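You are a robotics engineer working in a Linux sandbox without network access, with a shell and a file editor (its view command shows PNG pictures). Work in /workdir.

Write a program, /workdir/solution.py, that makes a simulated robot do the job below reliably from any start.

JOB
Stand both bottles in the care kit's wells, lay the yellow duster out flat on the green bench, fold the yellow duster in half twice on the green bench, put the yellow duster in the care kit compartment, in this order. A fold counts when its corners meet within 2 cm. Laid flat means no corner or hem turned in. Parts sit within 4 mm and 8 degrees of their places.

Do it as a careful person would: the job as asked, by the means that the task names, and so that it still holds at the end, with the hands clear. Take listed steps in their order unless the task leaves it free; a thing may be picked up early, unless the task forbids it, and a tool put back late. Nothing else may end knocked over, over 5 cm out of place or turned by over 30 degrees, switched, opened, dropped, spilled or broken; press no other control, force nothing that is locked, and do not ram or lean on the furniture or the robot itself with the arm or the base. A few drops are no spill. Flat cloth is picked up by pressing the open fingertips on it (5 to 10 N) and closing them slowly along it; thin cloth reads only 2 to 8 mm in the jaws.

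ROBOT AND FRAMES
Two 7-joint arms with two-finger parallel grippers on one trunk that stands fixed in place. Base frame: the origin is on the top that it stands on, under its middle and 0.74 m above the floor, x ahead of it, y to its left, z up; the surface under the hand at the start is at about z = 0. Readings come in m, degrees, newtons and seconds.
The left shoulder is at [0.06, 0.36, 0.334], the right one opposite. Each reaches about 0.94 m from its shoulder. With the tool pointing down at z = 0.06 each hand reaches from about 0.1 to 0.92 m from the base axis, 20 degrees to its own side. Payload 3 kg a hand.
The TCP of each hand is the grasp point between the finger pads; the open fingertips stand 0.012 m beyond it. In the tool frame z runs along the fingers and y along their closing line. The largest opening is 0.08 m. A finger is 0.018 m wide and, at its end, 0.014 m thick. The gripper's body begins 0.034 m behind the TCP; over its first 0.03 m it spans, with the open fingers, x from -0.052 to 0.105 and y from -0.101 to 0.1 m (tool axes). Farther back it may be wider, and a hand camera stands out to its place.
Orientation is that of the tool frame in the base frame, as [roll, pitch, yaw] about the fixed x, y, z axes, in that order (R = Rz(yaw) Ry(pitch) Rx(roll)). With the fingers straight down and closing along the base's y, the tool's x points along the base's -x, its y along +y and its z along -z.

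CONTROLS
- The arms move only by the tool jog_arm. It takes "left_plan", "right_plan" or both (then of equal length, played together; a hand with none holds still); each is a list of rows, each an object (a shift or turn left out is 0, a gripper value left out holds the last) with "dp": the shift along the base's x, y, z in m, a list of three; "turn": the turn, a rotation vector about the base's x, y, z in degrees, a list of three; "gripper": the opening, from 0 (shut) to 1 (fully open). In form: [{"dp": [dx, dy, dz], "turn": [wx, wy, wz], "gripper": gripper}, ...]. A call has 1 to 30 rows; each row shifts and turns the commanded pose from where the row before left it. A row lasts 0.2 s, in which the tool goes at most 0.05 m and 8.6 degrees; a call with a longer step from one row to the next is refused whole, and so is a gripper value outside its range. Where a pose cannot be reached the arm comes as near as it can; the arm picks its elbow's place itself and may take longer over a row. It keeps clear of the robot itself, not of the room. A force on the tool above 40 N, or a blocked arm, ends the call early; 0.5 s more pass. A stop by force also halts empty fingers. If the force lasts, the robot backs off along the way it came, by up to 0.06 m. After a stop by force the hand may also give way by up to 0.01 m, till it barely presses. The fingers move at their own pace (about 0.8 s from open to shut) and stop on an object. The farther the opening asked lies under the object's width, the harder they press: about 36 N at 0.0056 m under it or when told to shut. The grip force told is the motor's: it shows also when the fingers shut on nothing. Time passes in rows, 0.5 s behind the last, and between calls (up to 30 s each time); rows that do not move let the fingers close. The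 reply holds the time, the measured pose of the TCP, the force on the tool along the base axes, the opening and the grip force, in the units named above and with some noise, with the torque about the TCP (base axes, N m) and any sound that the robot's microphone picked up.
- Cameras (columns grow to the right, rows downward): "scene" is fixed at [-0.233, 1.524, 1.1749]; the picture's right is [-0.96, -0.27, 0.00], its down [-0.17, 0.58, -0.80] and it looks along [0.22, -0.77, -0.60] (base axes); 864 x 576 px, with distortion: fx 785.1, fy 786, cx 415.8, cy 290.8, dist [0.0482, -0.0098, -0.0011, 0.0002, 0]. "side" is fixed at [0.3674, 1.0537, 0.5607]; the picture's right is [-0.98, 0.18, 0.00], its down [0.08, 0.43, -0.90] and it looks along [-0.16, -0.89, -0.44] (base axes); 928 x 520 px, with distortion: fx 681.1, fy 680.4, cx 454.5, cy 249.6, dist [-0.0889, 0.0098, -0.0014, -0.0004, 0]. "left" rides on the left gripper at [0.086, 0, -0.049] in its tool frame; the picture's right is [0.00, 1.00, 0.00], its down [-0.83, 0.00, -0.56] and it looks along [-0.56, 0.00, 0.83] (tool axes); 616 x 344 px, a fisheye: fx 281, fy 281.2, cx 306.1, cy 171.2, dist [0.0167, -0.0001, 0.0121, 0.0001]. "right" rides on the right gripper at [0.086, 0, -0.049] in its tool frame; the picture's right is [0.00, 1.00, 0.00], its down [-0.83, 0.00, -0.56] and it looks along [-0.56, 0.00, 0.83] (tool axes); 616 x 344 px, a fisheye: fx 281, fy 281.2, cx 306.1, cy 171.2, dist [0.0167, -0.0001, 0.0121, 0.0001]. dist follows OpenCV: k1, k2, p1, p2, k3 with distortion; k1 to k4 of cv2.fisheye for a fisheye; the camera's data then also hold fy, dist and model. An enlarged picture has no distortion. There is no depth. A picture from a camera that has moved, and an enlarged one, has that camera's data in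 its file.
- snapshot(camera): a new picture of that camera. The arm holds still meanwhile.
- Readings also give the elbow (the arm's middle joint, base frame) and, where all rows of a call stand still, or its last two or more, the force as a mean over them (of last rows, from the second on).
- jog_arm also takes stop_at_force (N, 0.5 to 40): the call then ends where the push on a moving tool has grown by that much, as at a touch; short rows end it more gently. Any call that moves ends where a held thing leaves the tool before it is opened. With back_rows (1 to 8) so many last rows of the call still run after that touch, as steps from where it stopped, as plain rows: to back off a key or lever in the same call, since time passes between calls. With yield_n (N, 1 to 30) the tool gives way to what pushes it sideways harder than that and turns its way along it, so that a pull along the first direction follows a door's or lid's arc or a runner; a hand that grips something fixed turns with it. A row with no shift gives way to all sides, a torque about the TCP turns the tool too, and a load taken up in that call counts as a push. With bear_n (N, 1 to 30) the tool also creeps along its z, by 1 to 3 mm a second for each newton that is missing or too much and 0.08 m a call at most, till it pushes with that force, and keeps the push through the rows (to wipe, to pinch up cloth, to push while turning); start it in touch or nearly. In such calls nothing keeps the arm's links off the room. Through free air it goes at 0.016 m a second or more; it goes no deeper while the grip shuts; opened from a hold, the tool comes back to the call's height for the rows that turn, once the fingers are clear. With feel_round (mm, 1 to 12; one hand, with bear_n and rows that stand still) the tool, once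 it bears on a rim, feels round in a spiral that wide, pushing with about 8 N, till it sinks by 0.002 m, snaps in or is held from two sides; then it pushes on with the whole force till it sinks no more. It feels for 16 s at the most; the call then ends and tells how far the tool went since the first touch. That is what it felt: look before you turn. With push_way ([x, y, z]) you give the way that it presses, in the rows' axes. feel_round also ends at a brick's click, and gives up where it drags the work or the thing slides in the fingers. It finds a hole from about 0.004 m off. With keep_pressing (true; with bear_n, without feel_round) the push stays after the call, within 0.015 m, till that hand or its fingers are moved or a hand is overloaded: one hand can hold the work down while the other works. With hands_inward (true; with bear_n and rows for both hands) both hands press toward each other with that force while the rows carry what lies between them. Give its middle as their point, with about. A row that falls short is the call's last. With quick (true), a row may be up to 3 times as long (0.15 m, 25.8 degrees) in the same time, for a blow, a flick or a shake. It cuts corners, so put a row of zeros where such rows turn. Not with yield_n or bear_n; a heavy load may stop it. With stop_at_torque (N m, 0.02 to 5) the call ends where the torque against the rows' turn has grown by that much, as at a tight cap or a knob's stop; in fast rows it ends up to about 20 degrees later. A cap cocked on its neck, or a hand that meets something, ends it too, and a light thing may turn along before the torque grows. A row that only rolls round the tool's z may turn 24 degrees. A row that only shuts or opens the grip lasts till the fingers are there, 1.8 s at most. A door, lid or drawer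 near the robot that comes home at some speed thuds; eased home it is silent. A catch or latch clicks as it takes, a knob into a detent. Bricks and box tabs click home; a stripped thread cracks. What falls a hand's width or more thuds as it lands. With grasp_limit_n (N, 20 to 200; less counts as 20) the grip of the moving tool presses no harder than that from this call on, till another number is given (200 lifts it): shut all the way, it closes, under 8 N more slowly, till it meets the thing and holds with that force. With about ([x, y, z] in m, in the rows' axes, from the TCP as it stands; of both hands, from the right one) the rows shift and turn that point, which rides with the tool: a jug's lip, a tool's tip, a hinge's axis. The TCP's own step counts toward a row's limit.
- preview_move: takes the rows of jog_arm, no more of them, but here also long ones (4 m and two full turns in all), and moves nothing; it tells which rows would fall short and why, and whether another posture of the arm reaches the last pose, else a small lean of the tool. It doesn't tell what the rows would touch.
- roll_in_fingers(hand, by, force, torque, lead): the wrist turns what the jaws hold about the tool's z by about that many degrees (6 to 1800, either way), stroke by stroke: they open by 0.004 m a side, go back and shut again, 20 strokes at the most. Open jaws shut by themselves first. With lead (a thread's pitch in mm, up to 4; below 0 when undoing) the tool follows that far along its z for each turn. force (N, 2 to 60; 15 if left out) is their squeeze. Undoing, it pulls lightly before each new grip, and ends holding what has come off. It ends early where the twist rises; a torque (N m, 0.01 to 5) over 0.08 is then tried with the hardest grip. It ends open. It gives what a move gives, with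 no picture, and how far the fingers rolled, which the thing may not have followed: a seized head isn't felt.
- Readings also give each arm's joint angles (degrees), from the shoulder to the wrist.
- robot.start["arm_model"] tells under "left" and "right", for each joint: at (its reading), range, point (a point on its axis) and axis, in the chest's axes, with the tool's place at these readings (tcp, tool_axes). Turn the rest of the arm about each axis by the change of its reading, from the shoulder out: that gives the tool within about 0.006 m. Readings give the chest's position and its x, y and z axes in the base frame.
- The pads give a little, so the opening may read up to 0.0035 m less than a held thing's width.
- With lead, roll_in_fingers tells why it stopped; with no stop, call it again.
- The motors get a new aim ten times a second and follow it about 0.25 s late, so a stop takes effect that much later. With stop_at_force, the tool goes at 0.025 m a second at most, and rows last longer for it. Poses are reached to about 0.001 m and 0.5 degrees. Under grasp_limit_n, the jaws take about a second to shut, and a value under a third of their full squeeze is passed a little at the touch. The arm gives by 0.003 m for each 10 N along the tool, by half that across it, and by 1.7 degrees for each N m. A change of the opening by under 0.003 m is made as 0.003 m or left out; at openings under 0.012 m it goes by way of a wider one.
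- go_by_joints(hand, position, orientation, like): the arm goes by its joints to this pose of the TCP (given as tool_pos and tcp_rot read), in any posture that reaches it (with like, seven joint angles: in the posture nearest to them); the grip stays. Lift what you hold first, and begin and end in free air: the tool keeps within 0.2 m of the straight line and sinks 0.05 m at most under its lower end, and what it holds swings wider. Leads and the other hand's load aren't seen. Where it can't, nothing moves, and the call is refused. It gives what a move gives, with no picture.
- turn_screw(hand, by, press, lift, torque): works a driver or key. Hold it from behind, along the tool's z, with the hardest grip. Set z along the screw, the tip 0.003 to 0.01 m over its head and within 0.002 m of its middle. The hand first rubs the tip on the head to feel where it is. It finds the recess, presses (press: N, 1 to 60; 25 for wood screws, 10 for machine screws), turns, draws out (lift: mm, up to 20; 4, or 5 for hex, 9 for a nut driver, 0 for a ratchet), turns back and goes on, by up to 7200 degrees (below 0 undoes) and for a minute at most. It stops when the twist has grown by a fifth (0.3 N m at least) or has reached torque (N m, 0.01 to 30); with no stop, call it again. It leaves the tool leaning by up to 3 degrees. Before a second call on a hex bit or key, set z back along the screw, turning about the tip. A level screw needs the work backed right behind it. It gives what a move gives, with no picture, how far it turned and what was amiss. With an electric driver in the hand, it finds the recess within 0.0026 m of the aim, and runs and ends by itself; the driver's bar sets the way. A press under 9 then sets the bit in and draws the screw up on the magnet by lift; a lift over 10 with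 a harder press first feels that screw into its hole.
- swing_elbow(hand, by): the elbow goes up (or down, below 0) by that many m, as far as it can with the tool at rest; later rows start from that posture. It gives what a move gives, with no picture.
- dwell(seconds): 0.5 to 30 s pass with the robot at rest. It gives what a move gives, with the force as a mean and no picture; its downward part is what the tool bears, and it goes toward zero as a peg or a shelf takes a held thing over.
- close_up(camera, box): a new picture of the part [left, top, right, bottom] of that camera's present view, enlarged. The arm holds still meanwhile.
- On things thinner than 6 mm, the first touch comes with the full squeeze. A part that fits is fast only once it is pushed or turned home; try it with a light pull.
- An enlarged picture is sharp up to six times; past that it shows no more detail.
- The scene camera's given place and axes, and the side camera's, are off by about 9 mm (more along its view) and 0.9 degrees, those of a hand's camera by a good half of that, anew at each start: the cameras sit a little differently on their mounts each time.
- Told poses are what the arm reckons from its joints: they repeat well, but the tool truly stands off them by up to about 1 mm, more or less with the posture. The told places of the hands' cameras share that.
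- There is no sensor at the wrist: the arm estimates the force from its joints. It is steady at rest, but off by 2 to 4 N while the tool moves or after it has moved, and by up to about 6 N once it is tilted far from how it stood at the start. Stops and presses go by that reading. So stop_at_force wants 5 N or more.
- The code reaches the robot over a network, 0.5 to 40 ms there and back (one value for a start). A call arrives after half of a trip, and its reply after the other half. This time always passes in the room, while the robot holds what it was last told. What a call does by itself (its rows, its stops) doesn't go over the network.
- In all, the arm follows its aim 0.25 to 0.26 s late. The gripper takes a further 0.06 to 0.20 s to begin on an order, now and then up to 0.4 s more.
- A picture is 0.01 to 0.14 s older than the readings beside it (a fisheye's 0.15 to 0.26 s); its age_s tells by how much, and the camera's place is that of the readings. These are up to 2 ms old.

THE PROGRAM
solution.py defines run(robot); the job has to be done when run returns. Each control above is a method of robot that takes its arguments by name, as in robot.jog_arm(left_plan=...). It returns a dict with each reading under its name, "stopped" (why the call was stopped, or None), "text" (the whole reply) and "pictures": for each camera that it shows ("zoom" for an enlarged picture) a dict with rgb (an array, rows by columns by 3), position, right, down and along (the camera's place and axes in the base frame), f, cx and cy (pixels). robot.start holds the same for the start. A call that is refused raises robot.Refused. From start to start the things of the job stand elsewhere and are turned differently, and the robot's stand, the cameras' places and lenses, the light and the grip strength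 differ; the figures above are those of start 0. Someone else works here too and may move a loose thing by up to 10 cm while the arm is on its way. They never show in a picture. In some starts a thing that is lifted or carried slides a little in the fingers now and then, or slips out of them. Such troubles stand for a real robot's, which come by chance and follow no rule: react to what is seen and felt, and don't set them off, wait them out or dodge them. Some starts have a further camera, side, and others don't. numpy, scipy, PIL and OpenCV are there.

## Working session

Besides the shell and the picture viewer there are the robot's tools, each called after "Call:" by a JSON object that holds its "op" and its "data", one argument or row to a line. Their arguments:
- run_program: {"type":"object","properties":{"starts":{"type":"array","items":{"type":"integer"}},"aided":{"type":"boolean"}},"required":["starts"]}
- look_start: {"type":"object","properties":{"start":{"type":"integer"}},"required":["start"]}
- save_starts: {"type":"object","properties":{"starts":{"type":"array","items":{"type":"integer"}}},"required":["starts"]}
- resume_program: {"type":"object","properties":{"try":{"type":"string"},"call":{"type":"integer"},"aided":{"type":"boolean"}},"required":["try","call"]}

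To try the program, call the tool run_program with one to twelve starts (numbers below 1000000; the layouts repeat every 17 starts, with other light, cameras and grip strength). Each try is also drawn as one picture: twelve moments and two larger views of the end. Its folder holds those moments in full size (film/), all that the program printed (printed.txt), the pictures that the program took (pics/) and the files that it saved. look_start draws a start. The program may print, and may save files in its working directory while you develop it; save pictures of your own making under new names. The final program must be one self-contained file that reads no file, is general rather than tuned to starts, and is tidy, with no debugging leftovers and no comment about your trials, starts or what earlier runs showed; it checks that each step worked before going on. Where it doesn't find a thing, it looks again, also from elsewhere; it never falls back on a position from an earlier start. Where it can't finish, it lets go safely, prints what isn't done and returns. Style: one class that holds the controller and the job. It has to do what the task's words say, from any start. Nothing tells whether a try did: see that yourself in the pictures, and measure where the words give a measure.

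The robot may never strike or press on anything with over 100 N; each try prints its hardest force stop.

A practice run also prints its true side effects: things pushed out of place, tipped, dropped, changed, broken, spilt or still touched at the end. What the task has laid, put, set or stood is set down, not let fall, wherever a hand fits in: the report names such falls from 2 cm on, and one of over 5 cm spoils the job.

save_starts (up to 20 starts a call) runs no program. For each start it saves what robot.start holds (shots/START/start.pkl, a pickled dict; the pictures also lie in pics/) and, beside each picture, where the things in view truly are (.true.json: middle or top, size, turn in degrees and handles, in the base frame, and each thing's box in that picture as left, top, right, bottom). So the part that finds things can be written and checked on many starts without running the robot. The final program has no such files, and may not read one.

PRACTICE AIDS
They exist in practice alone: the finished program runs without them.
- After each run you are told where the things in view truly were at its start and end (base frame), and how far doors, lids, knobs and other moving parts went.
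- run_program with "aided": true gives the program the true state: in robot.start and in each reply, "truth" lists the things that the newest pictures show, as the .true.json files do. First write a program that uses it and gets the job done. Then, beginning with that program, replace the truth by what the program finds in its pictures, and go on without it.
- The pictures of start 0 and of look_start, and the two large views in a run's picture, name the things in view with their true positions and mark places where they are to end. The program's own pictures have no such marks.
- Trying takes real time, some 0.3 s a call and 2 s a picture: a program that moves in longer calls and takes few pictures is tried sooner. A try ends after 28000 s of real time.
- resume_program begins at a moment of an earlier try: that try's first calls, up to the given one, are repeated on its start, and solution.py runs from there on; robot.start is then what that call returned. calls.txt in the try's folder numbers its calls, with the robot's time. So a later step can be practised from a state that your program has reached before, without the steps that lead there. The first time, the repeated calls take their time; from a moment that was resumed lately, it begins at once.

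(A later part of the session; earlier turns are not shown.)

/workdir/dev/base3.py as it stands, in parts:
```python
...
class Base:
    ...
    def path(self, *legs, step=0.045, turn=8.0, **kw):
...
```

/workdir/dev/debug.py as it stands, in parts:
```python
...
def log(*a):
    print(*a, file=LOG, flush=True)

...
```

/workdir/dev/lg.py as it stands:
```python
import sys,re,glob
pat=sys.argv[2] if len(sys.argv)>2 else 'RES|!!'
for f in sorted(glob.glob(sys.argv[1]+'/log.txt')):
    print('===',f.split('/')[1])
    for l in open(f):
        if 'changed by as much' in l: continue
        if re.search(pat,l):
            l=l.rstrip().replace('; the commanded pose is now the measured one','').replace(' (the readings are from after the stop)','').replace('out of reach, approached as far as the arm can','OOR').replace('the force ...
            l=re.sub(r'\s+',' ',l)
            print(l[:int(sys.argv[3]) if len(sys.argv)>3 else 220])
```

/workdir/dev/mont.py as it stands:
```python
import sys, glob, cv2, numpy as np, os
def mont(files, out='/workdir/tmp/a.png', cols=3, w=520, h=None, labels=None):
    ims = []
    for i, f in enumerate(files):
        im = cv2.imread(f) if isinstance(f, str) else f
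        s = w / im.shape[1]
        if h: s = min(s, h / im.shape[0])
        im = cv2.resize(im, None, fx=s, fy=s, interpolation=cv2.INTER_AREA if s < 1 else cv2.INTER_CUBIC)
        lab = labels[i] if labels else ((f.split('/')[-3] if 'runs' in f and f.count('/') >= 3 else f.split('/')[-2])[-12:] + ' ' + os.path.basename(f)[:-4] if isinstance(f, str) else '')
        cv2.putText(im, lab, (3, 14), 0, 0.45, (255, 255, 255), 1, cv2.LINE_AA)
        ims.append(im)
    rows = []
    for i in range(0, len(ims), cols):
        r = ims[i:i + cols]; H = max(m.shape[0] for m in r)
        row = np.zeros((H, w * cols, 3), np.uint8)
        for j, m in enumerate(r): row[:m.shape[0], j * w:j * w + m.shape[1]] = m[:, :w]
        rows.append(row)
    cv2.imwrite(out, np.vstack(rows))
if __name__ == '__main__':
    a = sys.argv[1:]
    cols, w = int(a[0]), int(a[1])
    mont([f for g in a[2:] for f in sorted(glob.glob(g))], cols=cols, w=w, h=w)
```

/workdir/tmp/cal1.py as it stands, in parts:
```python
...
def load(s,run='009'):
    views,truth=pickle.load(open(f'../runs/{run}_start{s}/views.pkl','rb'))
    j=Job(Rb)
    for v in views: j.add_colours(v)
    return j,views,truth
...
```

```bash
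cd /workdir; grep RES runs/008_start13/log.txt | cut -c1-200; python3 dev/lg.py 'runs/011_start4' '.' 200 | sed -n '/note 2/,/note 5/p' | grep -v option | cut -c1-190
```

```text
RES right [0.36 0.  ] pitch=0 w=0.04 press=0.002 rate=0.008 sym=True | z=0.0138 F=3.7 st0=False stop=False o1=0.0021 F1=4.4 dt=2.7 -> o=0.0021 g=39.9
RES right [0.36 0.  ] pitch=0 w=0.03 press=0.002 rate=0.004 sym=True | z=0.0136 F=5.6 st0=False stop=False o1=0.0014 F1=5.0 dt=4.1 -> o=0.0014 g=44.9
RES right [0.36 0.  ] pitch=0 w=0.02 press=0.002 rate=0.004 sym=True | z=0.0142 F=5.5 st0=False stop=False o1=0.0014 F1=6.2 dt=2.9 -> o=0.0014 g=45.0
RES right [0.36 0.  ] pitch=0 w=0.03 press=0.002 rate=0.004 sym=False | z=0.0142 F=6.3 st0=False stop=False o1=0.0023 F1=7.3 dt=2.3 -> o=0.0023 g=32.3
RES note 2 tips 0.294 0.29 call 44 rt 185
 #45 jog_arm rt=188 t=70.6 | l13 [0.3879, 0.2738, 0.0794] F=[-1.6, -1.2, 0.7] o=0.0497 g=0.1 | r13 [0.4391, -0.0164, 0.0796] F=[-1.5, 0.1, -1.3] o=0.05 g=0.1
 #46 jog_arm rt=189 t=71.5 | l2 [0.3882, 0.2734, 0.0322] F=[-0.7, 0.5, 0.5] o=0.0497 g=0.0 | r2 [0.4396, -0.0163, 0.0322] F=[-0.7, -0.1, -1.7] o=0.05 g=0.0
 #47 jog_arm rt=193 t=73.4 | r6 [0.4399, -0.0159, 0.0144] F=[-0.6, -0.7, -1.2] o=0.05 g=0.1
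 #48 jog_arm rt=199 t=75.1 | l6 [0.3882, 0.2735, 0.0133] F=[-3.2, 2.6, 0.7] o=0.0497 g=0.2
 !! row 6 (left hand): F> 40 N [] q=[13.5, 18.5, -4.1, 158.0, -42.6, 8.8, -24.8] [25.3, 31.8, 13.7, 131.2, -22.3, 19.3, 104.0]
touch {'right': np.float64(0.0024), 'left': np.float64(0.0004)}
 #49 jog_arm rt=224 t=82.9 | l7 [0.3886, 0.2738, 0.0133] F=[-1.5, -0.3, 3.4] o=0.0037 g=6.6 | r7 [0.44, -0.0175, 0.014] F=[-0.8, 0.4, 2.7] o=0.0036 g=10.4
 #50 jog_arm rt=228 t=83.8 | l2 [0.3884, 0.274, 0.0347] F=[-1.1, 1.2, -1.5] o=0.0034 g=5.2 | r2 [0.4392, -0.018, 0.0352] F=[0.1, 0.4, -1.4] o=0.0036 g=10.3
RES pinch {'right': (0.0036, ([ 0.44 , -0.017, -45.557, 0. , 0.05 ])), 'left': (0.0034, ([ 0.389, 0.274, -76.789, 8. , 0.05 ]))}
 #51 jog_arm rt=242 t=86.7 | l11 [0.2395, 0.1681, 0.3357] F=[-1.5, 1.1, 0.8] o=0.0034 g=5.6 | r11 [0.2398, -0.1275, 0.3352] F=[0.5, 0.7, -1.2] o=0.0036 g=9.7
 #52 jog_arm rt=251 t=89.6 | l12 [0.2397, 0.2282, 0.3348] F=[-1.1, -0.7, 1.0] o=0.0034 g=5.2
RES stretch 0.296 0.356
 #53 jog_arm rt=266 t=93.0 | l14 [0.5499, 0.1954, 0.0199] F=[-1.8, -0.7, 0.0] o=0.0034 g=4.4 | r14 [0.5501, -0.157, 0.0209] F=[-2.2, -0.6, -1.2] o=0.0036 g=9.9
 #54 jog_arm rt=269 t=94.0 | l2 [0.5499, 0.1958, 0.0152] F=[-0.5, -0.7, 1.6] o=0.0034 g=4.5 | r2 [0.5499, -0.1565, 0.0158] F=[-1.4, 0.6, -0.3] o=0.0035 g=10.0
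 #55 jog_arm rt=274 t=96.3 | l7 [0.5781, 0.2251, 0.0806] F=[-1.8, -0.6, 0.6] o=0.0304 g=0.0 | r7 [0.5786, -0.1848, 0.081] F=[-1.5, -0.2, -1.5] o=0.0295 g=0.0
 #56 jog_arm rt=278 t=99.9 | l15 [0.4494, 0.0204, 0.3782] F=[-2.4, 1.3, -1.3] o=0.08 g=0.0 | r15 [0.3806, -0.4008, 0.3396] F=[-0.3, -0.1, -0.7] o=0.0795 g=0.0
 #57 close_up rt=279 t=None
 truth [[0.343, -0.009, 0.001], [0.561, -0.176, 0.001], [0.413, 0.092, 0.002], [0.491, 0.194, 0.001]] open 0.52 top 0.025 sides [0.275 0.306 0.128 0.251]
RES note 3 hem 0.561 0.52 call 57 rt 280
 #58 jog_arm rt=283 t=103.9 | l13 [0.3599, 0.0004, 0.0725] F=[-0.3, 0.2, 0.7] o=0.0302 g=0.0 | r13 [0.5535, -0.1589, 0.0715] F=[-1.6, -2.2, -1.2] o=0.0445 g=0.1
 #59 jog_arm rt=285 t=104.9 | l2 [0.3604, 0.0003, 0.0238] F=[-2.4, 0.4, -0.3] o=0.0302 g=0.1 | r2 [0.5535, -0.1584, 0.0241] F=[-1.3, 0.1, 0.9] o=0.0445 g=0.0
 #60 jog_arm rt=288 t=106.4 | l4 [0.3605, 0.0003, 0.0143] F=[-2.4, 2.1, 2.5] o=0.0303 g=0.0
 #61 jog_arm rt=294 t=107.9 | r4 [0.5544, -0.1574, 0.0153] F=[-0.3, -1.9, 0.4] o=0.0445 g=0.1
touch {'left': np.float64(0.0023), 'right': np.float64(0.0033)}
 #62 jog_arm rt=321 t=115.6 | l6 [0.3605, -0.0006, 0.0141] F=[1.0, 0.3, 4.2] o=0.0018 g=0.8 | r6 [0.5523, -0.159, 0.0144] F=[-1.0, -2.5, 1.6] o=0.0024 g=38.9
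 #63 jog_arm rt=328 t=117.0 | l2 [0.36, -0.0002, 0.0345] F=[-1.9, 0.1, 0.2] o=0.0 g=30.1 | r2 [0.5521, -0.1594, 0.0347] F=[-0.7, -0.5, -1.1] o=0.0024 g=39.0
RES pinch {'left': (0.0, ([ 0.36 , -0. , -33.718, 0. , 0.03 ])), 'right': (0.0024, ([ 0.553, -0.158, 52.172, 0. , 0.045]))}
 #64 jog_arm rt=333 t=118.9 | l4 [0.3601, -0.0007, 0.1001] F=[1.6, -1.7, 0.4] o=0.04 g=0.1 | r4 [0.5516, -0.1589, 0.0997] F=[-0.4, -1.3, -1.8] o=0.0404 g=0.1
 #65 jog_arm rt=337 t=121.8 | l11 [0.4958, -0.0792, 0.378] F=[-3.3, 1.3, 0.0] o=0.08 g=0.1 | r11 [0.379, -0.4006, 0.3394] F=[0.5, -1.2, -0.3] o=0.08 g=0.0
 #66 close_up rt=339 t=None
 truth [[0.345, -0.025, 0.001], [0.574, -0.161, 0.001], [0.408, 0.069, 0.003], [0.494, 0.194, 0.001]] open 0.52 top 0.024 sides [0.266 0.284 0.152 0.265]
RES note 4 hem 0.558 0.52 call 66 rt 340
 #67 jog_arm rt=344 t=125.7 | l13 [0.3611, -0.0191, 0.0715] F=[-2.2, 0.6, -0.3] o=0.03 g=0.0 | r13 [0.5443, -0.1485, 0.0713] F=[1.0, -1.3, -0.8] o=0.045 g=0.0
 #68 jog_arm rt=346 t=126.6 | l2 [0.3611, -0.0185, 0.024] F=[-0.5, -0.6, -0.4] o=0.03 g=0.0 | r2 [0.5444, -0.1489, 0.024] F=[-2.0, -1.6, -0.5] o=0.045 g=0.1
 #69 jog_arm rt=351 t=128.0 | l4 [0.3618, -0.0193, 0.0142] F=[-0.1, 0.3, 1.0] o=0.03 g=0.0
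 #70 jog_arm rt=358 t=129.4 | r4 [0.5449, -0.1488, 0.0158] F=[-0.3, -1.0, 2.9] o=0.045 g=0.0
touch {'left': np.float64(0.0022), 'right': np.float64(0.0038)}
 #71 jog_arm rt=390 t=136.8 | l6 [0.3611, -0.0179, 0.0143] F=[-1.0, -0.4, 2.7] o=0.0024 g=5.2 | r6 [0.5439, -0.1479, 0.0154] F=[-1.0, -1.4, 3.0] o=0.0029 g=39.3
 #72 jog_arm rt=396 t=137.8 | l2 [0.361, -0.0178, 0.0348] F=[-1.6, -0.4, 0.0] o=0.0024 g=5.4 | r2 [0.544, -0.1483, 0.0346] F=[-0.7, -0.3, -1.5] o=0.0029 g=38.7
RES pinch {'left': (0.0024, ([ 0.361, -0.018, -25.924, 0. , 0.03 ])), 'right': (0.0029, ([ 0.545, -0.148, 56.208, 0. , 0.045]))}
 #73 jog_arm rt=416 t=141.1 | l12 [0.5802, 0.1328, 0.3351] F=[-1.8, 0.1, -1.8] o=0.0024 g=5.0 | r12 [0.5791, -0.0925, 0.3341] F=[-0.2, 0.6, -1.7] o=0.0028 g=38.9
 #74 jog_arm rt=433 t=143.8 | l12 [0.5802, 0.1776, 0.3356] F=[0.5, -0.4, 0.3] o=0.0024 g=5.1
RES stretch 0.225 0.27
 #75 jog_arm rt=456 t=147.3 | l14 [0.2698, 0.1529, 0.0208] F=[1.0, -0.6, 5.7] o=0.0026 g=5.8 | r14 [0.2686, -0.1112, 0.02] F=[0.9, 0.4, 0.6] o=0.0028 g=38.8
 #76 jog_arm rt=461 t=148.3 | l2 [0.2692, 0.1521, 0.0166] F=[-0.1, -2.1, 3.3] o=0.0024 g=5.8 | r2 [0.2684, -0.1103, 0.0171] F=[-0.3, -0.3, 5.0] o=0.0028 g=39.5
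 #77 jog_arm rt=477 t=152.1 | l7 [0.2412, 0.1813, 0.0791] F=[-2.0, 0.0, -0.6] o=0.0304 g=0.2 | r7 [0.2406, -0.1398, 0.0788] F=[-0.4, -1.1, -1.1] o=0.0298 g=0.0
 #78 jog_arm rt=481 t=155.7 | l15 [0.4493, 0.0197, 0.3775] F=[-0.9, 0.6, 0.3] o=0.0799 g=0.0 | r15 [0.3775, -0.3988, 0.339] F=[-0.1, 0.1, -0.8] o=0.0796 g=0.1
 #79 close_up rt=483 t=None
 truth [[0.242, 0.155, 0.001], [0.277, -0.12, 0.001], [0.333, 0.098, 0.002], [0.534, 0.093, 0.001]] open 0.52 top 0.031 sides [0.277 0.225 0.201 0.299]
RES note 5 corners 0.56 0.52 call 79 rt 484
```

```bash
cd /workdir; python3 - <<'E'
import cv2,glob,numpy as np,sys
sys.path.insert(0,'dev')
from mont import mont
fs=sorted(glob.glob('runs/011_start9/pics/*.png')); print(fs[-6:])
import pickle
ims=[]
for f in ['runs/011_start9/n04.pkl','runs/011_start14/n06.pkl','runs/011_start2/n07.pkl','runs/011_start2/n04.pkl']:
    d=pickle.load(open(f,'rb')); ims.append(d['view']['rgb'][...,::-1].copy())
mont(ims,cols=2,w=800)
E
```

```text
['runs/011_start9/pics/054_zoom.png', 'runs/011_start9/pics/071_zoom.png', 'runs/011_start9/pics/087_zoom.png', 'runs/011_start9/pics/100_zoom.png', 'runs/011_start9/pics/111_zoom.png', 'runs/011_start9/pics/121_zoom.png']
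```

View /workdir/tmp/a.png

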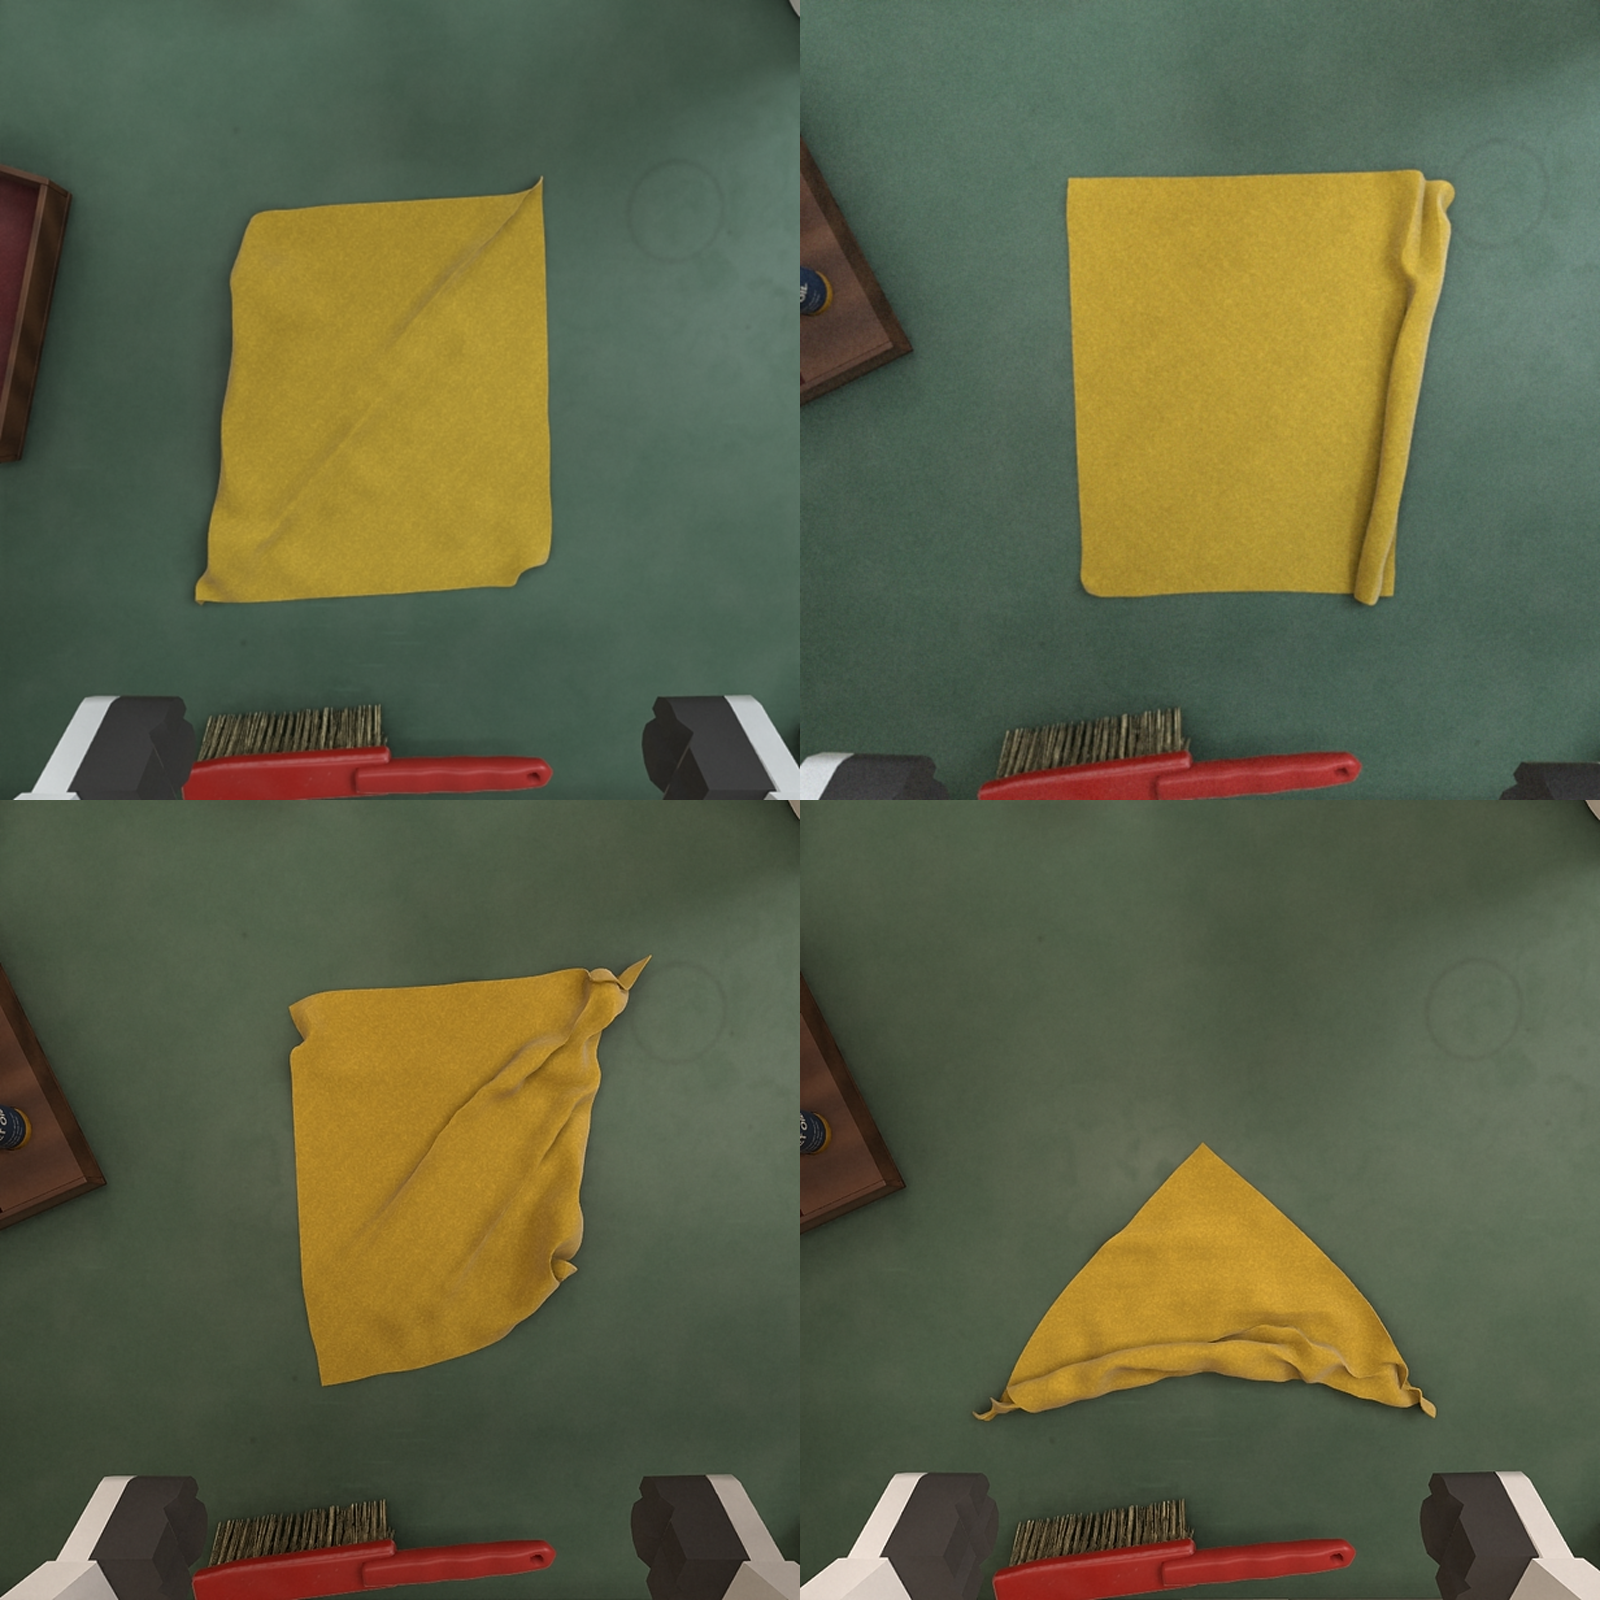

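```bash
cd /workdir; cat > tmp/elb.py <<'E'
import pickle,re,glob,numpy as np
from scipy.spatial.transform import Rotation as R
np.set_printoptions(precision=2,suppress=True,linewidth=200)
M=pickle.load(open('shots/0/start.pkl','rb'))['arm_model']
def fk(h,q):
    m=M[h]; P=np.array(m['point']+[m['tcp']]); A=np.array(m['axis']); T=np.array(m['tool_axes'])
    for i in range(7):
        r=R.from_rotvec(A[i]*(q[i]-m['at'][i]),degrees=True)
        P[i+1:]=P[i]+r.apply(P[i+1:]-P[i]); 
        if i<6: A[i+1:]=r.apply(A[i+1:])
        T=r.apply(T)
    return P+[0,0,0.334],T
if __name__=='__main__':
  for f in sorted(glob.glob('runs/011_*/log.txt')):
    out={'left':[],'right':[]}
    for l in open(f):
        m=re.search(r'q=(\[.*?\]) (\[.*?\])',l)
        if m:
            for h,q in zip(('left','right'),m.groups()):
                P,T=fk(h,eval(q)); s,e,w=P[0],P[3],P[4]
                line=(w-s)/np.linalg.norm(w-s); up=np.array([0,0,1])-line*line[2]; up/=np.linalg.norm(up); side=np.cross(up,line)
                sw=int(np.degrees(np.arctan2((e-s)@side,(e-s)@up)))*(1 if h=='left' else -1)
                if not out[h] or abs(out[h][-1][0]-sw)>3: out[h].append((sw,P[7]))
    print(f.split('/')[1])
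    for h in out: print('  ',h,' '.join(f"{s}" + (f"@({p[0]:.2f},{p[1]:.2f},{p[2]:.2f})" if abs(s)>25 else '') for s,p in out[h]))
E
python3 tmp/elb.py
```

```text
011_start0
   left 9 -7
   right 4 -26@(0.44,-0.16,0.33)
011_start1
   left 8 -3 2 -34@(0.21,0.12,0.33) 18 36@(0.43,0.04,0.35)
   right -1 8 -25 -1 5 35@(0.40,-0.37,0.32)
011_start11
   left 10
   right 0
011_start14
   left 4 0 -5 18 2 31@(0.45,0.02,0.38)
   right 0 7 1 23
011_start15
   left 3 -1 -16 2
   right 0 4 13 -10 10 4
011_start2
   left 4 0 -77@(0.34,-0.14,0.44) -34@(0.27,-0.14,0.01) -43@(0.36,0.01,0.01) 18 4
   right 0 4 0
011_start3
   left 9
   right 0 -35@(0.33,0.33,0.02)
011_start4
   left 10 0 9 0 7
   right 0 7 2 21 17
011_start5
   left 9 1 -4 38@(0.58,0.13,0.34) 1
   right 0 20 10 6 0 -5 0
011_start6
   left 7 1
   right 1 16 12 0 16 10 18 10
011_start7
   left 4
   right 0 22
011_start9
   left 3 -2 7 -13 0 10 14
   right -1 3 15 -12 8 0 7
```

```bash
cd /workdir; for s in 2 4 9 14 15; do echo == $s; grep -A3 '^touch' runs/011_start$s/log.txt | grep '#' | sed -E 's/ +#([0-9]+) jog_arm rt=[0-9]+ t=/\1 /; s/\[[-0-9.]+, [-0-9.]+, ([-0-9.]+)\] F=\[[-0-9.]+, [-0-9.]+, ([-0-9.]+)\]/z\1 F\2/g' | paste - - | cut -c1-220; done
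```

```text
== 2
38 64.3 | l7 z0.0136 F4.4 o=0.0044 g=5.4	39 65.8 | l2 z0.0346 F0.3 o=0.0032 g=43.1
47 84.0 | l7 z0.0124 F1.7 o=0.0046 g=7.6	48 85.0 | l2 z0.0124 F-0.6 o=0.0046 g=6.9
58 109.1 | l7 z0.0125 F0.9 o=0.0304 g=0.1 | r7 z0.0141 F0.4 o=0.023 g=0.2	59 110.6 | l2 z0.0135 F2.7 o=0.003 g=11.7 | r2 z0.0143 F0.7 o=0.0037 g=6.2
72 138.8 | l6 z0.0141 F3.3 o=0.0 g=33.3 | r6 z0.0161 F4.3 o=0.0037 g=43.0	73 139.8 | l2 z0.0348 F-0.6 o=0.0 g=33.7 | r2 z0.0338 F0.1 o=0.0037 g=42.5
81 157.4 | l6 z0.014 F3.7 o=0.0 g=33.5 | r6 z0.0139 F5.0 o=0.0037 g=40.0	82 158.4 | l2 z0.0349 F1.7 o=0.0 g=33.3 | r2 z0.0344 F-1.4 o=0.0037 g=39.3
90 174.2 | l6 z0.0152 F7.0 o=0.0039 g=42.8 | r6 z0.0145 F1.2 o=0.0018 g=38.1	91 175.2 | l2 z0.0334 F0.4 o=0.0039 g=43.7 | r2 z0.035 F-0.4 o=0.0018 g=38.8
== 4
38 53.7 | l7 z0.0122 F2.9 o=0.0107 g=34.1	39 54.8 | l3 z0.0349 F-0.2 o=0.0107 g=34.1
49 82.9 | l7 z0.0133 F3.4 o=0.0037 g=6.6 | r7 z0.014 F2.7 o=0.0036 g=10.4	50 83.8 | l2 z0.0347 F-1.5 o=0.0034 g=5.2 | r2 z0.0352 F-1.4 o=0.0036 g=10.3
62 115.6 | l6 z0.0141 F4.2 o=0.0018 g=0.8 | r6 z0.0144 F1.6 o=0.0024 g=38.9	63 117.0 | l2 z0.0345 F0.2 o=0.0 g=30.1 | r2 z0.0347 F-1.1 o=0.0024 g=39.0
71 136.8 | l6 z0.0143 F2.7 o=0.0024 g=5.2 | r6 z0.0154 F3.0 o=0.0029 g=39.3	72 137.8 | l2 z0.0348 F0.0 o=0.0024 g=5.4 | r2 z0.0346 F-1.5 o=0.0029 g=38.7
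84 172.2 | l4 z0.0141 F2.7 o=0.0 g=0.9 | r4 z0.0151 F3.2 o=0.003 g=8.6	85 173.2 | l2 z0.0347 F0.1 o=0.0 g=0.0 | r2 z0.0347 F-0.5 o=0.003 g=8.4
93 196.8 | l6 z0.0163 F7.2 o=0.0035 g=26.8 | r6 z0.0146 F0.4 o=0.0 g=29.9	94 197.7 | l2 z0.0347 F-1.2 o=0.0034 g=26.6 | r2 z0.0349 F-1.4 o=0.0 g=29.8
== 9
38 65.3 | l7 z0.0193 F5.5 o=0.0062 g=8.9	39 66.8 | l2 z0.035 F0.6 o=0.0031 g=26.1
49 95.1 | l6 z0.0174 F7.5 o=0.0084 g=2.6 | r6 z0.0176 F4.4 o=0.0053 g=6.5	50 96.6 | l2 z0.0346 F0.2 o=0.0019 g=26.0 | r2 z0.0346 F-0.5 o=0.004 g=3.4
62 123.9 | l6 z0.0158 F3.6 o=0.0019 g=26.2 | r6 z0.0168 F6.7 o=0.0028 g=17.6	63 124.8 | l2 z0.0352 F0.9 o=0.0015 g=26.2 | r2 z0.0345 F0.1 o=0.0025 g=16.9
75 160.3 | l6 z0.0144 F6.0 o=0.0065 g=3.7 | r6 z0.015 F4.3 o=0.0 g=18.8	76 161.8 | l2 z0.034 F0.1 o=0.0034 g=26.2 | r2 z0.0353 F-0.2 o=0.0 g=19.6
85 183.1 | l6 z0.0143 F5.9 o=0.0112 g=23.4 | r6 z0.0147 F3.9 o=0.0 g=20.6	86 184.0 | l2 z0.0345 F-0.7 o=0.0112 g=23.5 | r2 z0.0342 F-0.2 o=0.0 g=20.4
94 202.3 | l5 z0.0157 F6.2 o=0.0037 g=24.0 | r5 z0.0161 F4.1 o=0.0 g=14.6	95 204.0 | l2 z0.0342 F-0.1 o=0.0037 g=24.4 | r2 z0.0348 F-1.0 o=0.0 g=14.8
== 14
38 54.6 | l7 z0.0121 F0.0 o=0.0461 g=0.1	39 56.1 | l2 z0.0118 F-0.1 o=0.0024 g=40.0
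50 80.2 | l7 z0.0128 F0.8 o=0.041 g=0.1 | r7 z0.0154 F0.6 o=0.041 g=0.1	51 81.2 | l2 z0.0127 F5.6 o=0.0031 g=39.6 | r2 z0.0166 F0.8 o=0.0003 g=0.2
61 100.2 | l7 z0.0132 F-1.9 o=0.026 g=0.2 | r7 z0.0153 F0.1 o=0.0223 g=0.5	62 101.2 | l2 z0.0132 F1.8 o=0.0029 g=39.8 | r2 z0.0152 F1.9 o=0.0073 g=19.5
75 134.4 | l6 z0.0134 F3.7 o=0.0031 g=32.4 | r6 z0.0147 F3.8 o=0.0002 g=0.6	76 135.4 | l2 z0.0342 F-2.0 o=0.0031 g=31.8 | r2 z0.0352 F-0.2 o=0.0002 g=0.0
84 156.0 | l6 z0.0137 F6.7 o=0.0041 g=7.1 | r6 z0.015 F2.9 o=0.0026 g=5.4	85 157.0 | l2 z0.0341 F-0.2 o=0.0037 g=6.1 | r2 z0.0358 F1.3 o=0.0026 g=5.6
== 15
46 64.6 | l7 z0.0142 F6.8 o=0.0036 g=4.2	47 66.0 | l2 z0.0351 F-0.2 o=0.0021 g=31.4
57 94.6 | l6 z0.0147 F7.0 o=0.0027 g=27.5 | r6 z0.0149 F3.3 o=0.0034 g=4.2	58 96.0 | l2 z0.0347 F0.2 o=0.0027 g=27.3 | r2 z0.0352 F-0.4 o=0.0022 g=32.2
70 127.4 | l6 z0.0163 F6.1 o=0.0 g=25.4 | r6 z0.0154 F6.3 o=0.008 g=31.4	71 128.8 | l2 z0.0348 F0.8 o=0.0 g=25.0 | r2 z0.0343 F0.6 o=0.0034 g=32.2
79 149.8 | l6 z0.0164 F5.4 o=0.0 g=25.1 | r6 z0.0139 F4.7 o=0.0041 g=8.5	80 150.7 | l2 z0.0345 F-0.9 o=0.0 g=25.0 | r2 z0.0341 F0.3 o=0.0041 g=8.2
88 177.0 | l6 z0.0162 F6.3 o=0.002 g=32.0 | r6 z0.0142 F6.2 o=0.0034 g=31.4	89 177.9 | l2 z0.0346 F0.8 o=0.0018 g=31.9 | r2 z0.0348 F0.8 o=0.0034 g=32.2
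101 215.2 | l7 z0.0138 F5.4 o=0.0045 g=3.0 | r7 z0.0143 F4.8 o=0.0046 g=4.7	102 216.6 | l2 z0.035 F0.2 o=0.0029 g=32.1 | r2 z0.0352 F0.4 o=0.0029 g=31.9
```

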